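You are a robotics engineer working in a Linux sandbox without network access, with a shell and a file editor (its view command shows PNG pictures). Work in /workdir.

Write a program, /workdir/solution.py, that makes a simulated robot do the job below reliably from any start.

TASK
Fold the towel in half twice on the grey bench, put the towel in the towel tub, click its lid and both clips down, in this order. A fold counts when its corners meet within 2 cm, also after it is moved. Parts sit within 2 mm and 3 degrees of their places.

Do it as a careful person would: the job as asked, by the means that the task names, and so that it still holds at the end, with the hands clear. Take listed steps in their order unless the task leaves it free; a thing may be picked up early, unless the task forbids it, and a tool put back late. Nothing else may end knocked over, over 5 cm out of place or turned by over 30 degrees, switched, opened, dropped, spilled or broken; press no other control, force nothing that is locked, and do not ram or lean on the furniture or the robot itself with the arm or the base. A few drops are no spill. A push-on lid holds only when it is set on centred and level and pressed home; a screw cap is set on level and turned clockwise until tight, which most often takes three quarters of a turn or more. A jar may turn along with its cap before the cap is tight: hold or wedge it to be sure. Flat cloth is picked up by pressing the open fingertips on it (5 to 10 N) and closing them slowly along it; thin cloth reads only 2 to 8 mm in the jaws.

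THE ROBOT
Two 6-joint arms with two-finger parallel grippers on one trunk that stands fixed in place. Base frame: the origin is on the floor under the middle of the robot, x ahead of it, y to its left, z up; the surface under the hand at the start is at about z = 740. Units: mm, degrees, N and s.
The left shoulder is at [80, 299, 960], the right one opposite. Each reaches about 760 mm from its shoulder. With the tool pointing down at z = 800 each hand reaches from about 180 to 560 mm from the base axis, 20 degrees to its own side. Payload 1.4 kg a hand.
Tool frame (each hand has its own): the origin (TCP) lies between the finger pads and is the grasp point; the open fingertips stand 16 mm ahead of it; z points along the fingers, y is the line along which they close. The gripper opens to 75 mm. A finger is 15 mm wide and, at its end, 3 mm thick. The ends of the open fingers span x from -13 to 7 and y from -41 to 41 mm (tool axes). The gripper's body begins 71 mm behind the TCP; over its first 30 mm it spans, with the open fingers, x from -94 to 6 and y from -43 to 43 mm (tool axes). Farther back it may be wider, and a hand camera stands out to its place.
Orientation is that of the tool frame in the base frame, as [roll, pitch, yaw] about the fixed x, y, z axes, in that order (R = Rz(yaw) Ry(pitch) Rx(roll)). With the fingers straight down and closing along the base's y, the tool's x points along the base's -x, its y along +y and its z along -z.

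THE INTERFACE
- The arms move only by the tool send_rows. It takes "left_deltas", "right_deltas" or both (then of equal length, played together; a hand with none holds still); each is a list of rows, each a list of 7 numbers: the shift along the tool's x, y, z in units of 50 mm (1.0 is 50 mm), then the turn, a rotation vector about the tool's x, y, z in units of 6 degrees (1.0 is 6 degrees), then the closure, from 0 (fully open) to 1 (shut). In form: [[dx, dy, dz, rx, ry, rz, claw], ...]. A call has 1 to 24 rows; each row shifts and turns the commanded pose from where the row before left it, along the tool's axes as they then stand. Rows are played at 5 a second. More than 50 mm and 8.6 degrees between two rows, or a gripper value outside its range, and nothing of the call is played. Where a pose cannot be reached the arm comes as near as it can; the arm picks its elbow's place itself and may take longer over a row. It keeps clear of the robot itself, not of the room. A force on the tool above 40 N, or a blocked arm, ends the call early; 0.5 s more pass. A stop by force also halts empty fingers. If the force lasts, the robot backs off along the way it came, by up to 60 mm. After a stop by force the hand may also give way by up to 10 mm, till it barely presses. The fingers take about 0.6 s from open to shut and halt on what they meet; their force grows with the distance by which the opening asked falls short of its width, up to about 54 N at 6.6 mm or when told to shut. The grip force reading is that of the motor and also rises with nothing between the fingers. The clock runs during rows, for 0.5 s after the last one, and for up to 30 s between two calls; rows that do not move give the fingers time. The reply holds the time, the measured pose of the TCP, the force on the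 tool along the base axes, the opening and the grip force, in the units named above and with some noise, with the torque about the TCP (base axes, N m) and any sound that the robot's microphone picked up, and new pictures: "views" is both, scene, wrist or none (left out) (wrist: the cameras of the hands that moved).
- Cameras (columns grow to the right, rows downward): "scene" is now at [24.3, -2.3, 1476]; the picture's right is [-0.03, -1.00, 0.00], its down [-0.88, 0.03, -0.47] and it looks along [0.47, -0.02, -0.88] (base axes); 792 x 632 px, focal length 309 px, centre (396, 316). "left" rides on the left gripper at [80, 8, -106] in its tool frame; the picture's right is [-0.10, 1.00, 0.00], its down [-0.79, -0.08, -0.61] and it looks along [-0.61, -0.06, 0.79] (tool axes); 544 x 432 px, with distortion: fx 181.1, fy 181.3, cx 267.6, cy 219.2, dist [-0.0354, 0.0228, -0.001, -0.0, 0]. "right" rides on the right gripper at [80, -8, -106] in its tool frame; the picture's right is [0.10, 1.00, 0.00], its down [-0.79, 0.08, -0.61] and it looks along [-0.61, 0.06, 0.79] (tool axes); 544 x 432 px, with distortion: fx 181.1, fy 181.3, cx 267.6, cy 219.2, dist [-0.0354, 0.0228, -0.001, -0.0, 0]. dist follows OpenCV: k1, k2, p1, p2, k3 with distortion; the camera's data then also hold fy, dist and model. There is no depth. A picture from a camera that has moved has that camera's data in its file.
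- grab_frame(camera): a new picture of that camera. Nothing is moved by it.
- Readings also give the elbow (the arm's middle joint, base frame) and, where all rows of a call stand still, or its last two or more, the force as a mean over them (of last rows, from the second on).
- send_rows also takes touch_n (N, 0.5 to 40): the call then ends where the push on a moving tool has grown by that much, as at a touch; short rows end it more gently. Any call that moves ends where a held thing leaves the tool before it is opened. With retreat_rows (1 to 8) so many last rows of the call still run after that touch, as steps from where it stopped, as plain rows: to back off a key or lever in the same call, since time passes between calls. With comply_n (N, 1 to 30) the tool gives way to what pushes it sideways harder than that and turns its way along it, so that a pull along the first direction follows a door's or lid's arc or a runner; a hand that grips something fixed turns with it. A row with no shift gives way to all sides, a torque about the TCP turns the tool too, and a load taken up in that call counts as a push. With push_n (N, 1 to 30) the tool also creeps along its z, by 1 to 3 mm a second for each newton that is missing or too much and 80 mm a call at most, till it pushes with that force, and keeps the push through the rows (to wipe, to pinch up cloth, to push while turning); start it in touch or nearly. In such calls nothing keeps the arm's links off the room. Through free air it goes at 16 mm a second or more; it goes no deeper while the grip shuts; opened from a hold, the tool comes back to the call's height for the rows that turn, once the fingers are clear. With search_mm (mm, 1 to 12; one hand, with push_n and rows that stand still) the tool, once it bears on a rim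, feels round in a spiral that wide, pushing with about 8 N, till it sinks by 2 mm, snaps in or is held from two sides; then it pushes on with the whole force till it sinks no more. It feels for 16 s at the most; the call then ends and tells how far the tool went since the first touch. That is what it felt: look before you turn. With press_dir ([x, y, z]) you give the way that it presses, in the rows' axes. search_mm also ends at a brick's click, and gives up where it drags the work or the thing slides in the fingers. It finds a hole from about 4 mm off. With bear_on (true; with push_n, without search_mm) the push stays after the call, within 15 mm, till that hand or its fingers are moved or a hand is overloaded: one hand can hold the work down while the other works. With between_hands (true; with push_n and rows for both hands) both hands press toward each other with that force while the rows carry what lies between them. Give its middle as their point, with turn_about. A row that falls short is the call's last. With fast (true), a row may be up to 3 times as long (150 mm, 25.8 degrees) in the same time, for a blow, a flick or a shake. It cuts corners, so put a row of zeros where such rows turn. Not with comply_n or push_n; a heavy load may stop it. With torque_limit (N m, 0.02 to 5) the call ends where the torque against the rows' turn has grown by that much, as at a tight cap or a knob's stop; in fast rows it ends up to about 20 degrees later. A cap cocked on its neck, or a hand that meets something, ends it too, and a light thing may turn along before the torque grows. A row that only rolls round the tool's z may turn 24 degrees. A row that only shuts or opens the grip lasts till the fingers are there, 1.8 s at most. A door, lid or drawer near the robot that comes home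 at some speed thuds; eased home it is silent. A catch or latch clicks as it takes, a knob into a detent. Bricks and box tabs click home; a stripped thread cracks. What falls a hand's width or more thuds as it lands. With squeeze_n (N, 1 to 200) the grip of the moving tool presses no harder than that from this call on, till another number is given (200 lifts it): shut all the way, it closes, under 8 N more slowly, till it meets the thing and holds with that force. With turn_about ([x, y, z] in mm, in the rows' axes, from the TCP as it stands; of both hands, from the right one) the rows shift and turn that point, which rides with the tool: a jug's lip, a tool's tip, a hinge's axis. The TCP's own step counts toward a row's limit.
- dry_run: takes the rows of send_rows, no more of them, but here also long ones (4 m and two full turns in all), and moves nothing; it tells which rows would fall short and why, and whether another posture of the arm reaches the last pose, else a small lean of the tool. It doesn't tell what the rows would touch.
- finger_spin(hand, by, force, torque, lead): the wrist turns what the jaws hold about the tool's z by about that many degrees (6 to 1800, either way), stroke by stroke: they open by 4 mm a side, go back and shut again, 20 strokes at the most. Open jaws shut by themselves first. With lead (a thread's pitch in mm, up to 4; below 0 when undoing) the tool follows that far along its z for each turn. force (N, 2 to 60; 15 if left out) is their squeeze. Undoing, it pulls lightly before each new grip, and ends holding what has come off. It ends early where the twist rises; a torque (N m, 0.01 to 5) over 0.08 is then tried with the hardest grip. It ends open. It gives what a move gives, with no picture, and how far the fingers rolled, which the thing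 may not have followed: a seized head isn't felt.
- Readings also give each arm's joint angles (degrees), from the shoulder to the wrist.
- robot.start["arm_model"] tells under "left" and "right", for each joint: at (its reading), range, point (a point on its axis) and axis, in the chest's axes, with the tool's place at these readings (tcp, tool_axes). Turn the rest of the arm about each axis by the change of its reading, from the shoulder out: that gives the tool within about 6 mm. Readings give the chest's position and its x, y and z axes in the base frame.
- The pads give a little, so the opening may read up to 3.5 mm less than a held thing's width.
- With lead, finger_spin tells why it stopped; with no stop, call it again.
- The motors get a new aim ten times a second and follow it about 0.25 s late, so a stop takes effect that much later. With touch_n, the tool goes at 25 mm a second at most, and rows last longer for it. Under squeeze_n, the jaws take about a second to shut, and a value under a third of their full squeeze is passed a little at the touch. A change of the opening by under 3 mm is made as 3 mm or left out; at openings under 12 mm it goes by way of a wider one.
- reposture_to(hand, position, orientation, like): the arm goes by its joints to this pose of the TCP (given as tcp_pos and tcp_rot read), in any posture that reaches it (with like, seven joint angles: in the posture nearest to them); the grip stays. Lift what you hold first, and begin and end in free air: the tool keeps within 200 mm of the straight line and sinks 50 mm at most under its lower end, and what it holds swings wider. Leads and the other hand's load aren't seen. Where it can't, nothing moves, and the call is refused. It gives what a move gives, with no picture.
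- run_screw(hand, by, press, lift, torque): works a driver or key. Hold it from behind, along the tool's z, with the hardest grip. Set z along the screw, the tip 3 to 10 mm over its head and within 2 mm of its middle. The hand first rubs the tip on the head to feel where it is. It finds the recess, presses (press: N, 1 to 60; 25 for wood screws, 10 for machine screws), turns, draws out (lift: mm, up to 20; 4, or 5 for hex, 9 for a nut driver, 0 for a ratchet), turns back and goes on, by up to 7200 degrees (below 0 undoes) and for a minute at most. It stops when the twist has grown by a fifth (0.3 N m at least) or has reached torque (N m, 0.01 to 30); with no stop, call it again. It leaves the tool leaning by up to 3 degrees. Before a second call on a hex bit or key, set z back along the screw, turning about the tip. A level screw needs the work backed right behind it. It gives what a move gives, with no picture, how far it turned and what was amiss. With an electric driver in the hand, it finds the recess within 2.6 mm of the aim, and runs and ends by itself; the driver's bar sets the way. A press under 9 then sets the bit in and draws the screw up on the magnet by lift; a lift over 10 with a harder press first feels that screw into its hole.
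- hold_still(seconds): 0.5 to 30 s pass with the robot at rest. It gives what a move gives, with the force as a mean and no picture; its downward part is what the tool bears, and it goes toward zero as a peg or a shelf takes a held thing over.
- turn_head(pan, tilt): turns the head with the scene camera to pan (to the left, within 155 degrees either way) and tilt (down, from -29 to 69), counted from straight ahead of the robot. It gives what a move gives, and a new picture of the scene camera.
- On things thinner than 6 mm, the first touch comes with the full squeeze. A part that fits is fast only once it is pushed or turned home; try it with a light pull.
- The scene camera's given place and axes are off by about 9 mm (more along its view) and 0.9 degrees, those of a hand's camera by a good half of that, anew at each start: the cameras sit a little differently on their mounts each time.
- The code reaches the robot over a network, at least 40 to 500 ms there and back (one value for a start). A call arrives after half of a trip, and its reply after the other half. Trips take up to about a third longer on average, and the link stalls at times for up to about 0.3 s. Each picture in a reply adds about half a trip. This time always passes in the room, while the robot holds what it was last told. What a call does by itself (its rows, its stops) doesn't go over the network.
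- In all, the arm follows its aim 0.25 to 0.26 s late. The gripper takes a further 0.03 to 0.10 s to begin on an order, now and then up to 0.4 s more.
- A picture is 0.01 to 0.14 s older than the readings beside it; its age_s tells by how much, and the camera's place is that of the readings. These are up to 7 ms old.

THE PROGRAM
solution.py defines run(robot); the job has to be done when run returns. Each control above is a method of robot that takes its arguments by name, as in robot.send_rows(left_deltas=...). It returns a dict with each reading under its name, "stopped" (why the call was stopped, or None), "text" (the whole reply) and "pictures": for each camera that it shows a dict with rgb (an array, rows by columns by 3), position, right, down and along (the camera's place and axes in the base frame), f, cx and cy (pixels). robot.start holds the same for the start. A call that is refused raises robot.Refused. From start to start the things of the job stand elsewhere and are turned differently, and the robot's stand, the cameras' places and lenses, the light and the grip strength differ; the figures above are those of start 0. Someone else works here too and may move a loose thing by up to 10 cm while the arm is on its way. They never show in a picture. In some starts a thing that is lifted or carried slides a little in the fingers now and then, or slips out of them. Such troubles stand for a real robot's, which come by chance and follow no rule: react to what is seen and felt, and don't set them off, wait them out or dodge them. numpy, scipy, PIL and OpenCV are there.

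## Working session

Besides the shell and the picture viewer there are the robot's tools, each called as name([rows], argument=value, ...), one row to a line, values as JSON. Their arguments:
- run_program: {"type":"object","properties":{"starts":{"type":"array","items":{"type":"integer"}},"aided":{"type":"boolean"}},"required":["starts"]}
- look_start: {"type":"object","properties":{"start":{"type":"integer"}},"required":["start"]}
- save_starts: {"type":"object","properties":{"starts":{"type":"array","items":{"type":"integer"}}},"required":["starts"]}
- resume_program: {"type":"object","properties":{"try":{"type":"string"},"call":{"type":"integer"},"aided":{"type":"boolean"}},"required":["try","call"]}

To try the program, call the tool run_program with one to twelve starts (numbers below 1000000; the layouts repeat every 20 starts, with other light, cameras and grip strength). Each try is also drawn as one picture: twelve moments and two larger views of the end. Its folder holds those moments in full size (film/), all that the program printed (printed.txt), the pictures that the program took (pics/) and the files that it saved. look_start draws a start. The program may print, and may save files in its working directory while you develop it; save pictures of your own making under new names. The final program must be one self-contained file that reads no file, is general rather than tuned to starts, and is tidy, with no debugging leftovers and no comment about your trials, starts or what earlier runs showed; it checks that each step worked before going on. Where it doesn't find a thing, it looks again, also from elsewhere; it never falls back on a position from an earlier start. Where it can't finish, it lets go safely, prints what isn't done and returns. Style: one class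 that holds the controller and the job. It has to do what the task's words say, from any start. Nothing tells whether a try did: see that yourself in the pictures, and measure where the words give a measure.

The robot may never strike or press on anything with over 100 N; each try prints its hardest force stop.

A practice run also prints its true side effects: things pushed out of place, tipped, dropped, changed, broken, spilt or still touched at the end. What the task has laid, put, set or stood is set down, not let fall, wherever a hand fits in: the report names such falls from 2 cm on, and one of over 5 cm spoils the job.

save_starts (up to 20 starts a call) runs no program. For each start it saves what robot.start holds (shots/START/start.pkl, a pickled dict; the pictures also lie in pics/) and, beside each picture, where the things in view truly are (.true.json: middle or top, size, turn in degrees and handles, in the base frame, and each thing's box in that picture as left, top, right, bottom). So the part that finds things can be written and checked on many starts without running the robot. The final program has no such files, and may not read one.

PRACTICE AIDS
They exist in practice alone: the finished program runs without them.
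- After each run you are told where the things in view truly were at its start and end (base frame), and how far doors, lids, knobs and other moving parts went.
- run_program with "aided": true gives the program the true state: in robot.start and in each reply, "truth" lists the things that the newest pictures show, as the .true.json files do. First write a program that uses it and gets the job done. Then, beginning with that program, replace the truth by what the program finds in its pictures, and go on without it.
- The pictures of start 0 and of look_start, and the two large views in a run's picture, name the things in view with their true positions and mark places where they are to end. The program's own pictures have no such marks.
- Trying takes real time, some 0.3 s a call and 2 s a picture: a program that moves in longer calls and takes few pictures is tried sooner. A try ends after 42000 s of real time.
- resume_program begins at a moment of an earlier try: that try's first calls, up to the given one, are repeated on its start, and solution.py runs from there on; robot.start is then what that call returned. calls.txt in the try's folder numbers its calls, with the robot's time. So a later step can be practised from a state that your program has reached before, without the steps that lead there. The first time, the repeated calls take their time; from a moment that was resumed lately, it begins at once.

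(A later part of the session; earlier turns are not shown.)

```bash
cd /workdir/dev && cat core.py
```

```text
"""Fold the towel twice, put it in its tub, and close the tub's lid and both clips."""
import re

import cv2
import numpy as np
from scipy import ndimage
from scipy.linalg import block_diag
from scipy.spatial.transform import Rotation

HANDS = ("left", "right")
SIDE = {"left": 1, "right": -1}
X, Y, Z = np.eye(3)
DOWN = np.diag([-1.0, 1.0, -1.0])
NO_FORCE = np.zeros(3)

# The robot. Lengths are in mm, angles in degrees, forces in N.
JOINTS = [0, 1, 3, 4, 5, 6]
STIFFNESS = np.array([80, 80, 80, 10, 10, 10]) * 1000 * np.pi / 180
LEAST_BEND = (-180, -180, 34, -180, 10, -180)
TIP = 16.0
FULL_OPENING = 75.0
EMPTY = 0.8
NEAREST = 295.0
CAMERA_MOUNT = {"left": (79.53, 7.81, -105.61), "right": (79.56, -7.79, -106.62)}
# Edges of the left gripper that its camera sees: the jaw they ride on, and their ends (tool frame, open).
GRIPPER_EDGES = np.array([
    (-1, 6.4, -44.4, -10.8, 6.4, -62.2, -54.0), (-1, -8.0, -37.4, 12.0, -53.7, -39.9, -39.5),
    (-1, 6.2, -40.4, 12.9, 6.2, -43.7, -5.5), (-1, -1.9, -62.2, -62.0, -36.4, -62.4, -61.8),
    (1, 6.2, 43.0, -7.1, 6.0, 59.1, -45.8), (1, -4.9, 37.3, 15.6, -45.5, 39.3, -30.1),
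    (1, 6.1, 40.8, 11.7, 6.1, 44.4, -8.8), (1, 4.7, 61.7, -50.8, 4.2, 62.2, -64.6),
    (1, 6.9, 24.9, -64.0, 6.8, 6.5, -64.0), (0, -0.7, -17.9, -70.4, -0.9, 0.0, -70.4),
    (0, -22.7, -36.9, -85.7, -44.8, -36.9, -85.7), (0, -28.5, 36.8, -85.8, -70.0, 37.0, -85.6)])

# The things of the job.
BENCH = 740.0
BENCH_THICKNESS = 29.0
TOWEL = (295.0, 358.0)
LID_SIZE = (234.0, 218.0, 16.0)
LID_PROFILE = ((0, 2), (0, 10), (1, 12), (3, 13))
HANDLE_GRIP = 21.0
CLIP_PIVOT = (119.0, 10.0)
CLIP_END = (154.0, 35.0)
SEAT = 49.0
TUB_RIM = (223.0, 207.0, 11.5)
TUB_WALL = 3.0
TUB_HEIGHT = 58.0

# How the towel is handled.
TOWEL_REACH = 410.0
PINCH_INSET = 39.0
PINCH_OPENING = 39.0
PINCH_SKEW = 10.0  # makes up for the way the towel's halves shear apart as they hang
PINCH_FORCE = 8.0
PLEAT = 1.5
SLIDE_FORCE = 4.0
PACKET_LENGTH = 175.0
HEM_SQUEEZE = 8
RAISED_CORNER = 6.0  # the held half's corner stands up, and so seems this much farther from the camera
LAYER_CREEP = 6.0  # the upper half is laid so much short, as it creeps out when the towel is laid in the tub
# By the number of layers: how far the hems overhang the bench, how far ahead of their middle they are gripped,
# and what the jaws may then read.
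OVERHANG = {2: 19.0, 4: 20.5}
HEM_GRIP = {2: -10.0, 4: 17.0}
THICKNESS = {2: (2.4, 5.0), 4: (3.85, 7.5)}

# What is estimated from the pictures, with how far each figure may be off before any is seen.
ARM_DOUBT = (1.0, 1.5, 2.0, 2.0, 1.5, 2.5, 0.5, 0.5, 0.5, 0.5)
DOUBTS = {"scene": (10, 10, 14, 1, 1, 1), "left": ARM_DOUBT, "right": ARM_DOUBT,
          "lid": (40, 40, 0.1, 0.05, 0.05, 8), "tub": (40, 40, 8)}
JOINT_PLAY = 0.2


def unit(v):
    v = np.asarray(v, float)
    return v / (np.linalg.norm(v, axis=-1, keepdims=True) + 1e-12)


def turned(vector):
    """The rotation matrix of a rotation vector in degrees."""
    return cv2.Rodrigues(np.radians(np.asarray(vector, float)))[0]


def turn_of(matrix):
    """The rotation vector, in degrees, of a rotation matrix."""
    return np.degrees(Rotation.from_matrix(matrix).as_rotvec())


def heading(v):
    return np.degrees(np.arctan2(v[1], v[0]))


def toward(angle):
    return np.array([np.cos(np.radians(angle)), np.sin(np.radians(angle)), 0.0])


def wrapped(angle, period):
    return (angle + period / 2) % period - period / 2


def facing(yaw=0.0, tilt=0.0, roll=0.0):
    """Fingers down, swung forward by tilt and to the left by roll, with the whole hand turned by yaw."""
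    return turned(Z * yaw) @ turned(X * roll) @ turned(Y * -tilt) @ DOWN


def over(point, height):
    return np.array([point[0], point[1], BENCH + height])


def rounded_rectangle(length, width, radius, per_side=24):
    """Points round a rounded rectangle, and their outward normals."""
    points, normals = [], []
    for k in range(4):
        a, b = (length, width) if k % 2 == 0 else (width, length)
        quarter = turned(Z * 90 * k)
        for t in np.linspace(-1, 1, per_side):
            points.append(quarter @ [a / 2, t * (b / 2 - radius), 0])
            normals.append(quarter @ X)
        for angle in (18, 36, 54, 72):
            points.append(quarter @ ([a / 2 - radius, b / 2 - radius, 0] + radius * toward(angle)))
            normals.append(quarter @ toward(angle))
    return np.array(points), np.array(normals)


def project(cam, points):
    local = (np.asarray(points, float) - cam["p"]) @ cam["R"]
    depth = np.maximum(local[..., 2], 1.0)
    x, y = local[..., 0] / depth, local[..., 1] / depth
    k1, k2, p1, p2, _ = cam["D"]
    r = x * x + y * y
    gain = 1 + k1 * r + k2 * r * r
    u = x * gain + 2 * p1 * x * y + p2 * (r + 2 * x * x)
    v = y * gain + p1 * (r + 2 * y * y) + 2 * p2 * x * y
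    return np.stack([u, v], -1) * np.diag(cam["K"])[:2] + cam["K"][:2, 2]


def on_plane(cam, pixels, z):
    """Where the rays through these pixels meet the level plane at z."""
    flat = cv2.undistortPointsIter(np.asarray(pixels, float).reshape(-1, 1, 2), cam["K"], cam["D"],
                                   None, None, (3, 30, 1e-6)).reshape(-1, 2)
    rays = np.c_[flat, np.ones(len(flat))] @ cam["R"].T
    return cam["p"] + rays * ((z - cam["p"][2]) / np.minimum(rays[:, 2], -0.01))[:, None]


def sample(image, pixels):
    if image.ndim == 3:
        return np.stack([sample(image[..., k], pixels) for k in range(3)], -1)
    return ndimage.map_coordinates(image, [pixels[..., 1], pixels[..., 0]], order=1, mode="nearest")


def in_picture(cam, pixels, margin=4):
    size = np.array(cam["image"].shape[1::-1])
    return ((pixels > margin) & (pixels < size - 1 - margin)).all(-1)


def white_balanced(rgb):
    """The picture with its grey parts made neutral and brought to a brightness of about 128."""
    image = rgb.astype(np.float32)
    some = image[::3, ::3].reshape(-1, 3)
    level = some.mean(1)
    grey = some[(level > 60) & (some.max(1) < 250) & (np.ptp(some, axis=1) < 0.25 * level)]
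    if len(grey) < 100:
        return image
    cast = np.median(grey / grey.mean(1, keepdims=True), 0)
    return image / cast * np.float32(128 / np.median(grey))


def tint(colours, name):
    """How much of the named colour each pixel has; over 1 where it plainly has it."""
    r, g, b = np.moveaxis(colours + 4, -1, 0)
    if name == "green":
        return np.minimum((g / r - 1) / 0.2, (g / b - 1) / 0.1)
    if name == "blue":
        return np.minimum(np.minimum((b / r - 1) / 0.4, (b / g - 1) / 0.2), (b - r) / 18)
    return np.minimum(np.minimum((g / b - 1) / 0.4, (g / r - 0.6) / 0.08), r / g)


def patches(view, colour):
    """The pixels round each sizeable patch of this colour, anticlockwise, the largest patch first."""
    mask = (tint(cv2.GaussianBlur(view["image"], (0, 0), 0.8), colour) > 1).astype(np.uint8)
    mask = cv2.morphologyEx(mask, cv2.MORPH_OPEN, np.ones((3, 3), np.uint8))
    found = sorted(cv2.findContours(mask, cv2.RETR_EXTERNAL, cv2.CHAIN_APPROX_NONE)[0], key=cv2.contourArea)[::-1]
    return [patch[:, 0] for patch in found if cv2.contourArea(patch) > max(150, cv2.contourArea(found[0]) / 12)]


def area(outline):
    return cv2.contourArea(np.float32(outline[:, :2]))


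def extent(outline, origin, yaw, lane):
    """How far an outline reaches from the origin, backward and forward along yaw, within a lane this wide."""
    local = (outline - origin) @ turned(Z * yaw)
    inside = local[np.abs(local[:, 1]) < lane / 2, 0]
    return (inside.min(), inside.max()) if len(inside) else (np.nan, np.nan)


def corners_of(outline, yaw):
    """The near right, far right, far left and near left corner of an outline, looking along yaw."""
    return outline[(outline @ np.transpose([toward(yaw + a) for a in (-135, -45, 45, 135)])).argmax(0)]


def box_round(outline):
    """The middle, the turn, and the two sizes of the smallest rectangle round an outline."""
    turn = wrapped(cv2.minAreaRect(np.float32(outline[:, :2]))[2], 90)
    local = outline @ turned(Z * turn)
    return turned(Z * turn) @ (local.min(0) + local.max(0)) / 2, turn, np.ptp(local, axis=0)[:2]


def peak(strength, offsets, border):
    """The offset of each row's highest value, between samples, and that value (0 where it is no peak)."""
    j = strength[:, border:-border].argmax(1) + border
    before, top, after = (strength[np.arange(len(j)), j + k] for k in (-1, 0, 1))
    shift = np.clip(0.5 * (before - after) / (before - 2 * top + after - 1e-9), -1, 1)
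    return offsets[j] + shift * (offsets[1] - offsets[0]), top * (top >= np.maximum(before, after))


def across(cam, points, tangents):
    """The pixels of points on an outline that runs anticlockwise, and its outward normals in the picture."""
    pixels = project(cam, points)
    along = unit(project(cam, points + tangents) - pixels)
    return pixels, along[:, ::-1] * [-1, 1]


def colour_edges(cam, pixels, normals, reach, colour):
    """Where, along each normal, the colour gives way to the grey of bench, wall or tub."""
    offsets = np.arange(-reach - 3, reach + 3.1, 0.5)
    strips = sample(cam["image"], pixels[:, None] + normals[:, None] * offsets[:, None])
    chroma = strips @ {"blue": (-1, 0, 1), "green": (-0.6, 1, -0.4), "yellow": (0.5, 0.5, -1)}[colour]
    offset, strength = peak(-ndimage.gaussian_filter1d(chroma, 1.6, axis=1, order=1), offsets, 6)
    found = pixels + normals * offset[:, None]
    inner, outer = sample(cam["image"], found - 3 * normals), sample(cam["image"], found + 3.5 * normals)
    grey = (np.ptp(outer, axis=1) < 0.2 * outer.mean(1)) & (outer.mean(1) > 60)
    return found, (strength > 0) & (tint(inner, colour) > 1) & grey & in_picture(cam, found)


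def pale_rims(cam, pixels, normals, reach, widths):
    """Where, along each normal, a pale line of about this width in pixels stands out.

    Close by, one of its edges will do, since it merges with a brightly lit floor or bench behind it."""
    offsets = np.arange(-reach - 2, reach + 2.1, 0.5)
    grey = cv2.GaussianBlur(cam["image"].min(2), (0, 0), 0.6)

    def shades(offsets):
        return [sample(grey, pixels[:, None] + normals[:, None] * (offsets + k * (widths[:, None] / 2 + 1.5))[..., None])
                for k in (-1, 0, 1)]

    before, middle, after = shades(offsets)
    line, strength = peak(ndimage.gaussian_filter1d(middle - np.maximum(before, after), 1, axis=1), offsets, 4)
    merged = np.maximum(before, after) > 0.9 * np.median(middle.max(1))
    edge, slope = peak(np.abs(ndimage.gaussian_filter1d(middle, 1, axis=1, order=1)) * merged, offsets, 2)
    before, _, after = shades(edge[:, None])
    found = pixels + normals * np.where(strength > 4, line, edge + np.sign(after - before)[:, 0] * (widths / 2 + 0.2))[:, None]
    return found, ((strength > 4) | (slope > 3) & (reach < 5)) & (sample(grey, found) > 90) & in_picture(cam, found)


def robust_step(misses, x, active, prior, information, tolerance):
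    """One linearised, outlier-proof least-squares step; gives the new x, its information, and the misses."""
    r = misses(x)
    slopes = np.zeros((len(r), len(x)))
    for k in active:
        slopes[:, k] = (misses(x + 1e-3 * (np.arange(len(x)) == k)) - r) / 1e-3
    step = np.zeros(len(x))
    for width in tolerance * np.array([8, 4, 2, 1.5, 1, 1, 1]):
        weighted = slopes.T / (1 + ((r + slopes @ step) / width) ** 2) ** 2
        total = weighted @ slopes + information
        step = -np.linalg.solve(total, weighted @ r + information @ (x - prior))
    return x + step, total, r + slopes @ step


class TowelPacker:
    """The controller and the job. Poses are those of the fingertips, where they truly are."""

    def __init__(self, robot):
        self.robot = robot
        self.reply = robot.start
        chest = np.array(robot.start["chest position"], float)
        self.arms = {}
        for hand in HANDS:
            model = robot.start["arm_model"][hand]
            axes = turned(turn_of(np.array(model["tool_axes"]).T))
            self.arms[hand] = dict(
                at=np.array(model["at"])[JOINTS], range=np.array(model["range"])[JOINTS],
                points=np.array(model["point"])[JOINTS] + chest, axes=unit(model["axis"])[JOINTS],
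                tip=model["tcp"] + chest + TIP * axes[:, 2], R=axes)
        ends = np.cumsum([len(d) for d in DOUBTS.values()])
        self.slots = {name: np.arange(end - len(DOUBTS[name]), end) for name, end in zip(DOUBTS, ends)}
        self.state = np.zeros(ends[-1])
        self.covariance = np.diag(np.concatenate(list(DOUBTS.values())) ** 2.0)
        self.mounts, self.sent, self.aim = {}, {}, {}
        self.heard = ""
        self.tracing = self.bench = self.homes = self.grip = self.held = None
        self.sides, self.layers = {}, 1
        self.hems = self.hem_tilt = self.drape = None
        for hand in HANDS:
            self.take_over(hand, robot.start[hand + "_opening"])

    # ---- Kinematics ----

    def forward(self, hand, q):
        """The fingertips' pose at these joint angles, with each joint's point and axis."""
        arm = self.arms[hand]
        R, shift, points, axes = np.eye(3), np.zeros(3), [], []
        for point, axis, angle in zip(arm["points"], arm["axes"], q - arm["at"]):
            points.append(R @ point + shift)
            axes.append(R @ axis)
            R = R @ turned(axis * angle)
            shift = points[-1] - R @ point
        return R @ arm["tip"] + shift, R @ arm["R"], np.array(points), np.array(axes)

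    def inverse(self, hand, p, R, q):
        """The joint angles near q that give this pose, and by how much they miss it; the hand's lean gives way first."""
        low, high = np.maximum(self.arms[hand]["range"][:, 0] + 3, LEAST_BEND), self.arms[hand]["range"][:, 1] - 3
        for _ in range(40):
            now, axes_now, points, axes = self.forward(hand, q)
            miss = np.r_[p - now, 70 * np.radians(turn_of(R @ axes_now.T))]
            slopes = np.vstack([np.cross(axes, now - points).T, 70 * axes.T])
            for _ in range(2):
                step = np.degrees(np.linalg.solve(slopes.T @ slopes + 9 * np.eye(6), slopes.T @ miss))
                slopes[:, ((q <= low) & (step < 0)) | ((q >= high) & (step > 0))] = 0
            if np.abs(step).max() < 0.005:
                break
            q = np.clip(q + step * min(1, 20 / np.abs(step).max()), low, high)
        return q, np.linalg.norm(miss)

    def read_pose(self, hand):
        R = Rotation.from_euler("xyz", self.reply[hand + "_tcp_rot"], degrees=True).as_matrix()
        return self.reply[hand + "_tcp_pos"] + TIP * R[:, 2], R

    def joints(self, hand):
        return self.inverse(hand, *self.read_pose(hand), np.array(self.reply[hand + "_joint angles"])[JOINTS])[0]

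    def joint_errors(self, hand, q, state):
        """True joint angles less the read ones: an offset each, and a sag under the arm's weight."""
        tip, R, points, axes = self.forward(hand, q)
        levers = -np.cross(axes, tip - R @ [40, 0, 120] - points)[1:5, 2] / [300, 300, 100, 100]
        figures = state[self.slots[hand]]
        return figures[:6] + np.r_[0, figures[6:] * levers, 0]

    def pose(self, hand):
        q = self.joints(hand)
        return self.forward(hand, q + self.joint_errors(hand, q, self.state))[:2]

    # ---- Motion ----

    def take_over(self, hand, opening, force=NO_FORCE):
        """Go on from where the hand is, as the robot does at the start and where a call is cut short."""
        p, R = self.pose(hand)
        self.aim[hand] = dict(p=p, R=R, opening=opening, force=force)
        self.sent[hand] = self.order(hand, self.aim[hand], self.joints(hand))[0] if force.any() else self.read_pose(hand)

    def order(self, hand, aim, q):
        """The pose to ask for so that the soft arm stands at the aim and pushes with the aim's force."""
        q, _ = self.inverse(hand, aim["p"], aim["R"], q)
        tip, _, points, axes = self.forward(hand, q)
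        wound = np.cross(axes, tip - points) @ aim["force"] / STIFFNESS
        return self.forward(hand, q - self.joint_errors(hand, q, self.state) + wound)[:2], q

    def move(self, step=30.0, turn=7.0, hold=0, squeeze=None, **paths):
        """Lead the named hands through their waypoints; what a waypoint leaves out stays.

        Gives False where a hand loses what it holds on the way, or presses too hard."""
        paths = {hand: path if isinstance(path, list) else [path] for hand, path in paths.items()}
        aims = [{hand: self.aim[hand] for hand in paths}]
        for k in range(max(map(len, paths.values()))):
            old = aims[-1]
            new = {hand: {**old[hand], **path[min(k, len(path) - 1)]} for hand, path in paths.items()}
            turns = {hand: turn_of(new[hand]["R"] @ old[hand]["R"].T) for hand in paths}
            count = int(np.ceil(max(max(np.linalg.norm(new[h]["p"] - old[h]["p"]) / step,
                                        np.linalg.norm(new[h]["force"] - old[h]["force"]) / 2.0,
                                        np.linalg.norm(turns[h]) / turn, 1) for h in paths) - 1e-6))
            for t in np.arange(1, count + 1) / count:
                aims.append({h: {key: turned(turns[h] * t) @ value if key == "R" else value + (new[h][key] - value) * t
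                                 for key, value in old[h].items()} for h in paths})
        aims = aims[1:] + aims[-1:] * hold
        while aims:
            played = self.play(aims[:24], dict(squeeze_n=squeeze) if squeeze else {})
            if "left the tool" in self.reply["text"]:
                if min(map(self.opening, paths)) < EMPTY:
                    return False
            elif self.reply["stopped"]:
                if any(aim["force"].any() for aim in aims[played - 1].values()):
                    return False
                raise RuntimeError(f"the arm was stopped: {self.reply['stopped']}")
            aims = aims[played:] or aims[-1:] * bool(self.reply["stopped"])
        return True

    def play(self, aims, options):
        """Send one call's worth of aims. Gives how many of them were played."""
        rows = {}
        for hand in aims[0]:
            q, rows[hand + "_deltas"] = self.joints(hand), []
            p, R = self.sent[hand]
            for aim in aims:
                (to_p, to_R), q = self.order(hand, aim[hand], q)
                shift, turn = R.T @ (to_p - TIP * to_R[:, 2] - p) + TIP * Z, turn_of(R.T @ to_R)
                part = 1 / max(1, np.linalg.norm(shift) / 49.5, np.linalg.norm(turn) / 8.5)
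                claw = np.clip(1 - aim[hand]["opening"] / FULL_OPENING, 0, 1)
                rows[hand + "_deltas"].append(np.r_[shift * part / 50, turn * part / 6, claw].tolist())
                tcp, R = p + R @ (shift * part - TIP * Z), R @ turned(turn * part)
                p = tcp + TIP * R[:, 2]
            self.sent[hand], self.aim[hand] = (p, R), aims[-1][hand]
        self.reply = self.robot.send_rows(**rows, **options)
        self.heard += " ".join(re.findall(r"heard.*", self.reply["text"]))
        cut = re.search(r"(?:stopped in|out of reach.*?) row (\d+)", self.reply["text"])
        played, stopped = max(1, int(cut[1])) if cut else len(aims), self.reply["stopped"]
        if stopped:
            self.sent = {hand: self.read_pose(hand) for hand in HANDS}
        if cut or stopped:
            for hand, aim in aims[played - 1].items():
                self.take_over(hand, self.aim[hand]["opening"], NO_FORCE if stopped else aim["force"])
        return played

    def opening(self, hand):
        return self.reply[hand + "_opening"]

    def reaches(self, hand, p, R):
        q, miss = self.inverse(hand, p, R, np.array([0, 30, 80, 60, 90, 0.0]))
        return miss < 0.5 and q[2] > 46 and abs(q[3]) < 78 and 15 < q[4] < 165 and abs(q[5]) < 110

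    def attitude(self, hand, points, yaw, tilt=0, roll=0):
        """The hand's axes, tilted as little more than asked as it takes to reach all these points."""
        for more in range(0, 60, 3):
            R = facing(yaw, tilt + more, roll)
            if all(self.reaches(hand, p, R) for p in points):
                return R
        raise RuntimeError(f"the {hand} hand cannot reach {np.round(points[0])}")

    def waypoint(self, hand, p, yaw, tilt=0, roll=0):
        return dict(p=p, R=self.attitude(hand, [p], yaw, tilt, roll), force=NO_FORCE)

    def travel(self, **goals):
        """Go to these waypoints over everything that stands on the bench, and come to rest.

        A hand that ends far off has lost count in a call that was cut short, and goes on from where it is."""
        paths = {}
        for hand, goal in goals.items():
            start = self.aim[hand]["p"]
            level = max(start[2], goal["p"][2], BENCH + min(130, np.linalg.norm(goal["p"] - start)))
            paths[hand] = [dict(p=np.r_[start[:2], min(level, BENCH + 130)] if start[2] < BENCH + 130 else start),
                           {**goal, "p": np.r_[goal["p"][:2], min(level, goal["p"][2] + 70)]}, goal]
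        self.move(45, 8, hold=2, **paths)
        for hand, goal in goals.items():
            if np.linalg.norm(self.read_pose(hand)[0] - self.sent[hand][0]) > 8:
                self.sent[hand] = self.read_pose(hand)
                self.move(hold=3, **{hand: goal})

    def park(self, *hands):
        self.travel(**{hand: dict(p=np.array([260, 560 * SIDE[hand], 980.0]), R=facing(50 * SIDE[hand])) for hand in hands})

    def release(self, *hands, opening=FULL_OPENING, lift=80):
        """Stop pressing, open the jaws, and rise."""
        self.move(25, hold=1, **{hand: [dict(force=NO_FORCE), dict(opening=opening), {}, dict(p=self.aim[hand]["p"] + Z * lift)]
                                 for hand in hands})

    # ---- Cameras ----

    def view(self, name, picture=None):
        """A picture of the named camera, a new one unless it is given, with what is needed to place it."""
        picture = picture or self.robot.grab_frame(camera=name)["pictures"][name]
        K = np.array([[picture["f"], 0, picture["cx"]], [0, picture.get("fy", picture["f"]), picture["cy"]], [0, 0, 1]])
        R = turned(turn_of(np.array([picture["right"], picture["down"], picture["along"]]).T))
        view = dict(name=name, K=K, D=np.array(picture.get("dist", [0] * 5), float), R=R,
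                    p=np.array(picture["position"], float), image=white_balanced(picture["rgb"]))
        if name in HANDS:
            view.update(q=self.joints(name), play=np.zeros(6))
            if name not in self.mounts:
                self.find_mount(view)
        return view

    def camera(self, view, state=None):
        """The view, placed where its camera truly was."""
        state = np.r_[self.state, view.get("play", np.zeros(6))] if state is None else state
        name = view["name"]
        if name == "scene":
            error = state[self.slots[name]]
            return {**view, "p": view["p"] + view["R"] @ error[:3], "R": view["R"] @ turned(error[3:])}
        p, R = self.forward(name, view["q"] + self.joint_errors(name, view["q"], state) + state[-6:])[:2]
        return {**view, "p": p + R @ self.mounts[name][0], "R": R @ self.mounts[name][1]}

    def find_mount(self, view):
        """Find how a hand's camera sits on it from the edges of the gripper in its picture."""
        hand = view["name"]
        R, p = self.read_pose(hand)[1].T @ view["R"], np.array(CAMERA_MOUNT[hand])
        jaws = GRIPPER_EDGES[:, :1] * Y * (self.reply[hand + "_opening"] - FULL_OPENING) / 2
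        mirror = (1, 1, 1) if hand == "left" else (1, -1, 1)
        first, last = (GRIPPER_EDGES[:, 1:4] + jaws) * mirror, (GRIPPER_EDGES[:, 4:] + jaws) * mirror
        points, tangents = np.linspace(first, last, 7).reshape(-1, 3), np.tile(unit(last - first), (7, 1))
        image = np.sqrt(view["image"] * 255)

        def placed(x):
            return {**view, "p": p + x[:3], "R": turned(x[3:]) @ R}

        normals = across(placed(np.zeros(6)), points, tangents)[1]
        down, right = np.gradient(cv2.GaussianBlur(image, (0, 0), 1.5), axis=(0, 1))
        shifts = np.stack(np.meshgrid(*[np.arange(-14.4, 14.5, 1.2)] * 3), -1).reshape(-1, 3)
        pixels = np.rint(project(placed(np.zeros(6)), points - shifts[:, None])).astype(int)
        u, v = np.moveaxis(np.clip(pixels, 0, np.array(image.shape[1::-1]) - 1), -1, 0)
        contrast = np.linalg.norm(right[v, u] * normals[:, :1] + down[v, u] * normals[:, 1:], axis=-1)
        x = np.r_[shifts[np.minimum(contrast, 15).sum(1).argmax()], 0, 0, 0]
        for reach in (4, 3, 2, 1.5):
            pixels, normals = across(placed(x), points, tangents)
            offsets = np.arange(-reach - 2, reach + 2.1, 0.5)
            strips = sample(image, pixels[:, None] + normals[:, None] * offsets[:, None])
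            slope = np.linalg.norm(ndimage.gaussian_filter1d(strips, 1.6, axis=1, order=1), axis=-1)
            offset, strength = peak(slope, offsets, 4)
            x = robust_step(lambda x: (((project(placed(x), points) - pixels) * normals).sum(1) - offset)[strength > 3] * 2,
                            x, range(6), 0, np.diag(np.array([4, 4, 4, 0.35, 0.35, 0.35]) ** -2.0), reach)[0]
        self.mounts[hand] = (placed(x)["p"] - TIP * Z, placed(x)["R"])

    def outlines(self, view, colour, height):
        """The outlines of the patches of this colour, laid on the plane so high over the bench."""
        return [on_plane(self.camera(view), patch, BENCH + height) for patch in patches(view, colour)]

    # ---- The estimate of cameras, arms and things ----

    def suppose(self, name, value, doubt=None):
        """Forget what was known of a thing, and start again from a rough place."""
        slot = self.slots[name]
        self.state[slot] = value
        self.covariance[slot, :] = self.covariance[:, slot] = 0
        self.covariance[slot, slot] = np.square(doubt or DOUBTS[name])

    def lid_pose(self, state=None):
        """The middle of the lid's underside, and its axes, of which x runs from clip to clip."""
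        x, y, height, roll, pitch, yaw = (self.state if state is None else state)[self.slots["lid"]]
        return over((x, y), height), turned((roll, pitch, 0)) @ turned(Z * yaw)

    def lid_edges(self, cam, state, reach):
        ring, outward = rounded_rectangle(*LID_SIZE)
        rings = np.array([ring - outward * inset + Z * height for inset, height in LID_PROFILE])
        p, R = self.lid_pose(state)
        normals = across(cam, rings[0] @ R.T + p, np.cross(Z, outward) @ R.T)[1]
        outermost = (project(cam, rings @ R.T + p) * normals).sum(2).argmax(0)
        local = rings[outermost, np.arange(len(ring))]

        def model(state):
            p, R = self.lid_pose(state)
            return local @ R.T + p

        return model, normals, *colour_edges(cam, project(cam, model(state)), normals, reach, "blue"), 1.0

    def tub_pose(self, state=None):
        """The middle of the tub's rim, and its axes, of which x runs from catch to catch."""
        x, y, yaw = (self.state if state is None else state)[self.slots["tub"]]
        return over((x, y), TUB_HEIGHT), turned(Z * yaw)

    def tub_edges(self, cam, state, reach):
        ring, outward = rounded_rectangle(*TUB_RIM)

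        def model(state, local=ring):
            p, R = self.tub_pose(state)
            return local @ R.T + p

        pixels, normals = across(cam, model(state), np.cross(Z, outward) @ self.tub_pose(state)[1].T)
        widths = np.abs(((project(cam, model(state, ring + TUB_WALL * outward)) - pixels) * normals).sum(1))
        return model, normals, *pale_rims(cam, pixels, normals, reach, widths), 1.0

    def towel_edges(self, cam, state, reach):
        view, traced, normals = self.tracing

        def model(state, pixels=traced):
            return on_plane(self.camera(view, state), pixels, BENCH + 1.5)

        pixels, normals = across(cam, model(state), model(state, traced + normals[:, ::-1] * [1, -1]) - model(state))
        return model, normals, *colour_edges(cam, pixels, normals, reach, "green"), 3.0

    def refine(self, view, things, reaches, enough=0.2):
        """Fit the things' outlines to a picture. Where enough of one fits, learn from it and give that share, else 0."""
        prior = np.r_[self.state, np.zeros(6)]
        information = block_diag(np.linalg.inv(self.covariance), np.eye(6) / JOINT_PLAY ** 2)
        active = np.concatenate([slot for name, slot in self.slots.items() if name in ("scene", view["name"], *things)]
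                                + [len(self.state) + np.arange(6)])
        state = prior
        for reach in reaches:
            cam, parts = self.camera(view, state), []
            for name in things:
                model, normals, found, good, roughness = getattr(self, name + "_edges")(cam, state, reach)
                points = model(state)
                per_mm = np.linalg.norm([((project(cam, points + axis) - project(cam, points)) * normals).sum(1)
                                         for axis in (X, Y, Z)], axis=0)
                parts.append((model, good, found[good], (normals / np.hypot(1.0, roughness * per_mm)[:, None])[good]))

            def misses(state):
                cam = self.camera(view, state)
                return np.concatenate([((project(cam, model(state)[good]) - found) * scaled).sum(1)
                                       for model, good, found, scaled in parts])

            state, total, rest = robust_step(misses, state, active, prior, information, max(reach / 4, 0.8))
        rests = np.split(rest, np.cumsum([part[1].sum() for part in parts]))
        share = max((np.abs(r) < 0.7).sum() / len(part[1]) for r, part in zip(rests, parts))
        if share < enough:
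            return 0
        self.state, view["play"] = state[:-6], state[-6:]
        self.covariance = np.linalg.inv(total)[:-6, :-6]
        return share
```

```bash
cd /workdir/dev && sed -n 1,340p job.py
```

```text
    # ---- Finding things ----

    def find_lid(self, view, height=0.0):
        outlines = self.outlines(view, "blue", height + 10)
        if not outlines or not 0.6 < area(outlines[0]) / (LID_SIZE[0] * LID_SIZE[1]) < 1.4:
            return False
        centre, _, yaw = cv2.minAreaRect(np.float32(outlines[0][:, :2]))
        cam, yellow = self.camera(view), tint(view["image"], "yellow").clip(0, 1)
        clips = np.array([(side * x, y, 0) for side in (-1, 1) for x in range(110, 155, 4) for y in (-20, 0, 20)])
        yaw = max((yaw, yaw + 90), key=lambda a: sample(
            yellow, project(cam, clips @ turned(Z * a).T + over(centre, height + 12))).sum())
        self.suppose("lid", (*centre, height, 0, 0, yaw))
        return self.refine(view, ("lid",), (4, 2, 2))

    def find_closed_lid(self, view):
        return self.find_lid(view, SEAT)

    def find_tub(self, view):
        """Find the white tub by its thin pale rim, with a darker wall below it; the lid's edge does not count."""
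        cell, half = 2.5, 64
        grey = cv2.GaussianBlur(view["image"].min(2), (0, 0), 0.6)
        off_lid = cv2.dilate(tint(cv2.GaussianBlur(view["image"], (0, 0), 0.8), "blue"), np.ones((7, 7))) < 1
        palest = np.clip((grey / cv2.dilate(grey + 1, np.ones((11, 11))) - 0.8) / 0.12, 0, 1) * (grey > 90) * off_lid
        thin = np.clip(grey - cv2.GaussianBlur(grey, (0, 0), 1.6), 0, 8) * palest
        grid = np.stack(np.broadcast_arrays(*np.ogrid[150:1000:cell, -450:750:cell], BENCH + TUB_HEIGHT), -1)
        rim, wall = project(self.camera(view), [grid, grid - Z * 20])
        darker = 1 - sample(grey, wall) / (sample(grey, rim) + 1)
        plan = np.float32(sample(thin, rim) * np.clip(0.5 + 10 * darker, 0, 1))
        best, place = 1.2, None
        for yaw in np.arange(-45, 135, 2.0):
            ring = (rounded_rectangle(*TUB_RIM)[0] @ turned(Z * yaw).T)[:, 1::-1] / cell + half
            shape = cv2.polylines(np.zeros((2 * half + 1,) * 2, np.uint8), [np.int32(ring * 16)], True, 255, 1, cv2.LINE_AA, 4)
            shape = shape.astype(np.float32) / float(shape.sum())
            _, score, _, (j, i) = cv2.minMaxLoc(cv2.filter2D(plan, -1, shape - cv2.GaussianBlur(shape, (0, 0), 3)))
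            if score > best:
                best, place = score, np.r_[grid[i, j, :2], yaw]
        if place is None:
            return False
        self.suppose("tub", place)
        return self.refine(view, ("tub",), (3, 2, 1.5), 0.45)

    def find_towel(self, view):
        """Keep the towel's outline in this picture, also as a landmark for the hands' cameras."""
        found = patches(view, "green")
        if not found:
            return False
        outline = ndimage.gaussian_filter1d(found[0].astype(float), 3, axis=0, mode="wrap")
        chosen = np.linspace(1, len(outline) - 2, 90).astype(int)
        normals = unit(outline[chosen + 1] - outline[chosen - 1])[:, ::-1] * [-1, 1]
        pixels, good = colour_edges(view, outline[chosen], normals, 2, "green")
        self.tracing = view, pixels[good], normals[good]
        return good.sum() > 10

    def look_for(self, *things):
        """Find these things with the head's camera, turning the head where one is not seen."""
        ahead = np.array(self.robot.start["head pan, tilt"], float)
        for k, turn in enumerate(((0, 0), (20, -8), (-20, -8), (0, 6), (0, -16))):
            if k:
                pan, tilt = np.clip(ahead + turn, (-150, 0), (150, 68)).tolist()
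                self.reply = self.robot.turn_head(pan=pan, tilt=tilt)
            view = self.view("scene")
            things = [name for name in things if not getattr(self, "find_" + name)(view)]
            if not things:
                return
        raise RuntimeError("cannot find the " + " or the ".join(things))

    def find_bench_end(self, view, near):
        """Find the bench's right end, to the right of a point on its top, as the line where the picture turns dark."""
        cam, offsets = self.camera(view), np.arange(-10, 180.0)
        shade = np.log(cv2.GaussianBlur(view["image"].min(2), (0, 0), 0.7) + 10)
        best, bench = 0.05, None
        for yaw in np.arange(-10, 10.1, 0.25):
            grid = near + np.linspace(-140, 140, 29)[:, None, None] * toward(yaw) + offsets[:, None] * toward(yaw - 90)
            drop = -ndimage.gaussian_filter1d(sample(shade, project(cam, grid)), 1.2, axis=1, order=1)
            (offset,), (strength,) = peak(np.sort(drop, 0)[:20].mean(0, keepdims=True), offsets, 3)
            if strength > best:
                beyond = max(0, (cam["p"] - near) @ toward(yaw - 90) - offset)
                side_face = beyond * BENCH_THICKNESS / (cam["p"][2] - BENCH)
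                best, bench = strength, (near + toward(yaw - 90) * (offset - side_face), yaw)
        self.bench = bench or self.bench
        return self.bench is not None

    def spot(self, x, inset, height=0.0):
        """The point so far ahead of the robot and so far in from the bench's right end."""
        end, yaw = self.bench
        return over(end + toward(yaw) * (x - end[0]) + toward(yaw + 90) * inset, height)

    def place_of(self, points):
        """The reverse of spot."""
        end, yaw = self.bench
        return (points - end) @ turned(Z * yaw) + X * end[0]

    def near_limit(self):
        """How near to the robot the fingertips may work; the bench reaches at least as near as the lid does."""
        return max(NEAREST, self.homes["lid"][0][0] - LID_SIZE[1] / 2)

    def lid_outline(self):
        """The places on the bench of the corners of the lid and of its open clips."""
        lid, R = self.lid_pose()
        corners = [(a * x, b * y, 0) for a in (-1, 1) for b in (-1, 1) for x, y in (CLIP_END, np.array(LID_SIZE[:2]) / 2)]
        return self.place_of(corners @ R.T + lid)

    def see_towel(self, view, height=2.0):
        """All of the towel's outline that a picture shows; the fingertips' place where it shows none."""
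        return np.concatenate(self.outlines(view, "green", height) or [[over(view["p"], height)]])

    def see_side(self, view, height=2.0):
        """The two corners of the towel on the camera's side of a hand, first the one toward the hand's y."""
        return corners_of(self.see_towel(view, height), heading(self.pose(view["name"])[1][:, 0]))[1:3]

    def survey(self):
        """Find everything, and learn how the cameras and the arms are off from seeing it three ways."""
        first_views = [self.view(hand, self.robot.start["pictures"][hand]) for hand in HANDS]
        self.park(*HANDS)
        self.look_for("lid", "tub", "towel")
        for view in first_views:
            self.refine(view, ("lid", "towel"), (40, 25, 15, 8, 4, 2), 0.1)
        self.homes = dict(lid=self.lid_pose(), tub=self.tub_pose())

    # ---- The towel ----

    def press(self, **points):
        """Press the open fingertips on the cloth at these points."""
        self.move(15, **{hand: [dict(force=NO_FORCE), dict(p=over(self.aim[hand]["p"], 13)), dict(p=p + Z * 12),
                                dict(p=p + Z * 5), dict(p=p), dict(force=-Z * PINCH_FORCE)] for hand, p in points.items()})

    def pinch(self, *hands):
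        """Close the pressing fingertips in small steps, and from rest at the last, so that the cloth is not jerked."""
        widest = self.aim[hands[0]]["opening"]
        steps = np.linspace(widest, 0, int(widest / 3.3), endpoint=False)[1:]
        self.move(**{hand: [dict(p=self.aim[hand]["p"] + Z * 0.6 * (1 - k % 2), opening=opening)
                            for k, opening in enumerate([*steps, steps[-1], steps[-1], 0])] for hand in hands})

    def pinch_place(self, hand):
        """Where on the towel's midline this hand pinches, and the midline's heading from there."""
        middle = self.sides[hand].mean(0)
        inward = heading(np.mean(list(self.sides.values()), (0, 1)) - middle)
        return over(middle + toward(inward) * PINCH_INSET, 1), inward

    def hover(self, **rolls):
        """Bring these hands over their sides of the towel, so rolled. Gives their views."""
        goals = {}
        for hand, roll in rolls.items():
            p, inward = self.pinch_place(hand)
            goals[hand] = dict(self.waypoint(hand, p + Z * 50, inward + PINCH_SKEW, 0, roll), opening=PINCH_OPENING)
        self.travel(**goals)
        return {hand: self.view(hand) for hand in rolls}

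    def see_sides(self, **rolls):
        self.sides.update({hand: self.see_side(view) for hand, view in self.hover(**rolls).items()})

    def approach_towel(self):
        """Bring the hands over the open towel, set their cameras by its outline, and find the bench's end."""
        for _ in range(3):
            corners = corners_of(self.see_towel(self.tracing[0]), 0)
            self.sides = {"right": corners[:2], "left": corners[2:]}
            if area(corners) > 0.75 * TOWEL[0] * TOWEL[1]:
                views = self.hover(left=0, right=0)
                if all(self.refine(view, ("towel",), (25, 15, 8, 4, 2), 0.15) for view in views.values()):
                    self.sides = {hand: self.see_side(view) for hand, view in views.items()}
                    if self.find_bench_end(views["right"], over(self.sides["right"].mean(0), 0)):
                        return
            self.park(*HANDS)
            self.look_for("towel")
        raise RuntimeError("the towel does not lie open near the bench's end")

    def slack(self, hand):
        """How much of the towel's side lies in wrinkles."""
        return TOWEL[0] - np.linalg.norm(np.subtract(*self.sides[hand]))

    def drag_towel(self, hand, p, shift):
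        """Drag the open towel under the fingertips from p by this shift, while the other hand makes room."""
        place, inward = self.pinch_place(hand)
        above = place + Z * 70
        R = self.attitude(hand, [above, p + Z * 70, p + shift + Z * 30], inward + 90 * SIDE[hand])
        paths = {other: dict(p=self.aim[other]["p"] + (-30, 140 * SIDE[other], 60)) for other in HANDS}
        paths[hand] = [dict(p=above, R=R, opening=FULL_OPENING), dict(p=p + Z * 70)]
        self.move(40, 8, hold=1, **paths)
        self.move(12, **{hand: [dict(p=p + Z * 10), dict(p=p), dict(force=-Z * 3), dict(force=unit(shift) * 2.5 - Z * 3),
                                dict(p=p + shift), dict(force=NO_FORCE), dict(p=p + shift + Z * 30)]})
        self.move(40, **{hand: dict(p=above)})

    def draw_near(self):
        """Drag the towel by its near hem where it lies too far off."""
        near, far = np.mean([self.sides["right"], self.sides["left"][::-1]], 0)
        p = over(near + unit(far - near) * 25, 1)
        stroke = min((near[0] + far[0]) / 2 - TOWEL_REACH, p[0] - self.near_limit())
        if stroke > 30:
            self.drag_towel("right", p - Y * 20, -X * stroke)
            self.sides = {hand: side - X * (stroke - 12) for hand, side in self.sides.items()}
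            self.see_sides(left=0, right=0)

    def can_drag(self, hand, p):
        """Whether the hand reaches this point on the bench, with the arm clear of the robot's trunk."""
        swing = heading(p - self.arms[hand]["points"][0])
        return p[0] > NEAREST - 5 and abs(swing) < 58 and self.reaches(hand, p + Z * 70, facing(0, 40))

    def smooth(self, side):
        """Draw the wrinkles out of one side of the towel by dragging its far or its near hem outward."""
        (middle, inward), slack = self.pinch_place(side), self.slack(side)
        ahead, middle = toward(inward + 90 * SIDE[side]), middle + toward(inward) * 70
        for hand in sorted(HANDS, key=lambda hand: hand != side):
            for outward in (ahead, -ahead) if middle[0] < TOWEL_REACH + 20 else (-ahead, ahead):
                p, shift = middle + outward * ((TOWEL[0] - slack) / 2 - 25), outward * min(slack + 18, 50)
                if self.can_drag(hand, p + shift):
                    self.drag_towel(hand, p, shift)
                    self.sides[side] += outward * 20
                    return
        raise RuntimeError(f"cannot reach the hems to smooth the towel's {side} side")

    def see_pinch(self, hand):
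        """How long the towel is where the fingertips stand, how far along the hand's y its middle lies from them,
        and how deep a notch its side has there."""
        tip, view = self.pose(hand)[0], self.view(hand)
        height = tip[2] - BENCH - 1
        corners, outline = self.see_side(view, height), self.see_towel(view, height)
        along = heading(corners[0] - corners[1])
        back, forth = extent(outline, tip, along, 12)
        margin = np.fmin.reduce([extent(outline, tip + toward(along) * k, along + 90, 4)[1] for k in range(-20, 21, 2)])
        return forth - back, (back + forth) / 2, (corners.mean(0) - tip) @ toward(along + 90) - margin

    def press_midline(self, *hands):
        """Press the fingertips on the towel's midline, and set them down anew where they are seen to be off it.

        Gives how long the towel is there."""
        points, seen = {hand: self.pinch_place(hand)[0] for hand in hands}, {}
        for _ in range(4):
            if points:
                self.press(**points)
                seen.update({hand: self.see_pinch(hand) for hand in points})
                points = {hand: over(p + self.aim[hand]["R"][:, 1] * np.clip(seen[hand][1], -20, 20), 1)
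                          for hand, p in points.items() if abs(seen[hand][1]) > 1.2 and abs(seen[hand][0] - TOWEL[0]) < 35}
        return {hand: length for hand, (length, _, _) in seen.items()}

    def pinch_midline(self):
        """Pinch up the towel half way along its left and its right side, in pleats that run straight to the hem.

        A hand that gathers too much of one half has dragged it with the lower fingertip: it is rolled the other way."""
        rolls, free = dict(left=-0.6, right=0.0), list(HANDS)
        for attempt in range(8):
            for _ in range(3):
                side = max(free, key=self.slack)
                if self.slack(side) > 9:
                    for hand in set(HANDS) - set(free):
                        self.release(hand, opening=55, lift=50)
                        free.append(hand)
                    self.smooth(side)
                    self.see_sides(**rolls)
            lengths = self.press_midline(*free)
            self.pinch(*free)
            for hand, before in lengths.items():
                length, off, notch = self.see_pinch(hand)
                if abs(off) > 7:
                    rolls[hand] = rolls[hand] / 2 - 1.5 * np.sign(off)
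                elif self.opening(hand) > PLEAT and before - length < PINCH_OPENING + 4:
                    if abs(off) < 4 + attempt / 4 and notch < 15 + attempt:
                        free.remove(hand)
            if not free:
                return
            self.release(*free, opening=55, lift=50)
            self.see_sides(**{hand: rolls[hand] for hand in free})
        raise RuntimeError("cannot pinch up the middle of the towel")

    def first_fold(self):
        """Lift the towel by its midline, so that its halves hang together, and lay it down as a strip."""
        self.approach_towel()
        self.draw_near()
        self.pinch_midline()
        tips = {hand: self.place_of(self.pose(hand)[0]) for hand in HANDS}
        insets = {"right": PINCH_INSET + 4 - OVERHANG[2]}
        insets["left"] = insets["right"] + np.linalg.norm(tips["left"] - tips["right"])
        start = self.near_limit()

        def at(hand, x, height, inset=None):
            p = self.spot(x, insets[hand] if inset is None else inset, height)
            return self.waypoint(hand, p, self.bench[1] - 90 * SIDE[hand])

        self.move(20, hold=1, **{hand: [dict(force=NO_FORCE), at(hand, x, 90, inset), at(hand, x - 25, 150, inset),
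                                        at(hand, start, 155)] for hand, (x, inset, _) in tips.items()})
        self.move(14, **{hand: [at(hand, start + x, height) for x, height in ((15, 133), (65, 108), (163, 10), (173, 8))]
                         for hand in HANDS})
        self.move(15, hold=1, **{hand: [dict(opening=30), {}, at(hand, start + 203, 14), at(hand, start + 203, 60)]
                                 for hand in HANDS})
        self.layers, self.hems = 2, (np.array([start + 110, -OVERHANG[2], 0]), 0)
        self.park("left")
        self.see_folded()

    def see_folded(self):
        """Check the folded towel's size, and keep the place and turn of its hems. Gives the place of its middle."""
        hems, expected = self.hems
        x, inset, _ = hems + toward(expected + 90) * 50
        self.travel(right=dict(self.waypoint("right", self.spot(x + 25, inset, 110), self.bench[1]), opening=FULL_OPENING))
        middle, turn, size = box_round(self.place_of(self.see_towel(self.view("right"), 1.5 * self.layers)))
        turn = expected + 45 + wrapped(turn + 90 * (size[0] > size[1]) - expected - 45, 180)
        width, length = sorted(size)
        stagger = 0 if self.layers == 2 else length - PACKET_LENGTH
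        self.hems = middle + toward(turn + 90) * (stagger - length / 2), turn
        droops = self.hems[0][1] < -10
        if abs(width - TOWEL[0] / 2) > 28 or not (0.6 if droops else 0.84) < length * self.layers / 2 / TOWEL[1] < 1.16:
            raise RuntimeError("the corners of the towel do not meet")
        return middle

    def slide_folded(self, start, end, first_yaw, last_yaw):
        """Slide the folded towel under the fingertips from one place to another, while the hand turns."""
        start, end = (self.spot(*place[:2], 1.5 * self.layers) for place in (start, end))
        way = [dict(p=p, R=facing(self.bench[1] + yaw)) for p, yaw in zip(np.linspace(start, end, 3), np.linspace(first_yaw, last_yaw, 3))]
        drag = unit(end - start) * SLIDE_FORCE / 2 / (1 + abs(last_yaw - first_yaw) / 45)
        self.move(20, 8, right=[dict(way[0], p=start + Z * 50), dict(p=start + Z * 15)])
        self.move(8, right=[way[0], dict(force=-Z * SLIDE_FORCE), dict(force=drag - Z * SLIDE_FORCE), *way[1:], {},
                            dict(force=NO_FORCE), dict(p=end + Z * 24)])

    def slide_to_edge(self, overhang):
        """Slide the folded towel until its hems, on average, stand out so far over the bench's end, and square to it."""
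        for _ in range(3):
            hems, turn = self.hems
            if abs(hems[1] + overhang) < 3.5 and abs(turn) < 4:
                return
            behind = max(overhang, -hems[1]) + FULL_OPENING / 2 + 16
            self.slide_folded(hems + toward(turn + 90) * behind - X * 5, (hems[0] - 5, behind - overhang + 1), turn, 0)
            self.see_folded()

    def hem_way(self, *places, turn=0.0):
        """Waypoints for the hand that holds the hems, from places on the bench with a height and a roll each."""
        return [self.waypoint("right", self.spot(x, inset, height), self.bench[1] + turn, self.hem_tilt, roll)
                for x, inset, height, roll in places]

    def take_hems(self):
        """Grip all layers by their faces where they overhang the bench, and lift them a little.

        Too thin a grip means too little overhang; too thick a one, so much that the hems droop and crumple.
        Gives how far ahead the hand is, and where it holds, from the middle of the hems."""
        overhang, (thinnest, thickest) = OVERHANG[self.layers], THICKNESS[self.layers]

        def holds_all():
            return thinnest < self.opening("right") < thickest

        for height in (2, 0, -2, 2, 0):
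            self.slide_to_edge(overhang)
            hems, turn = self.hems
```

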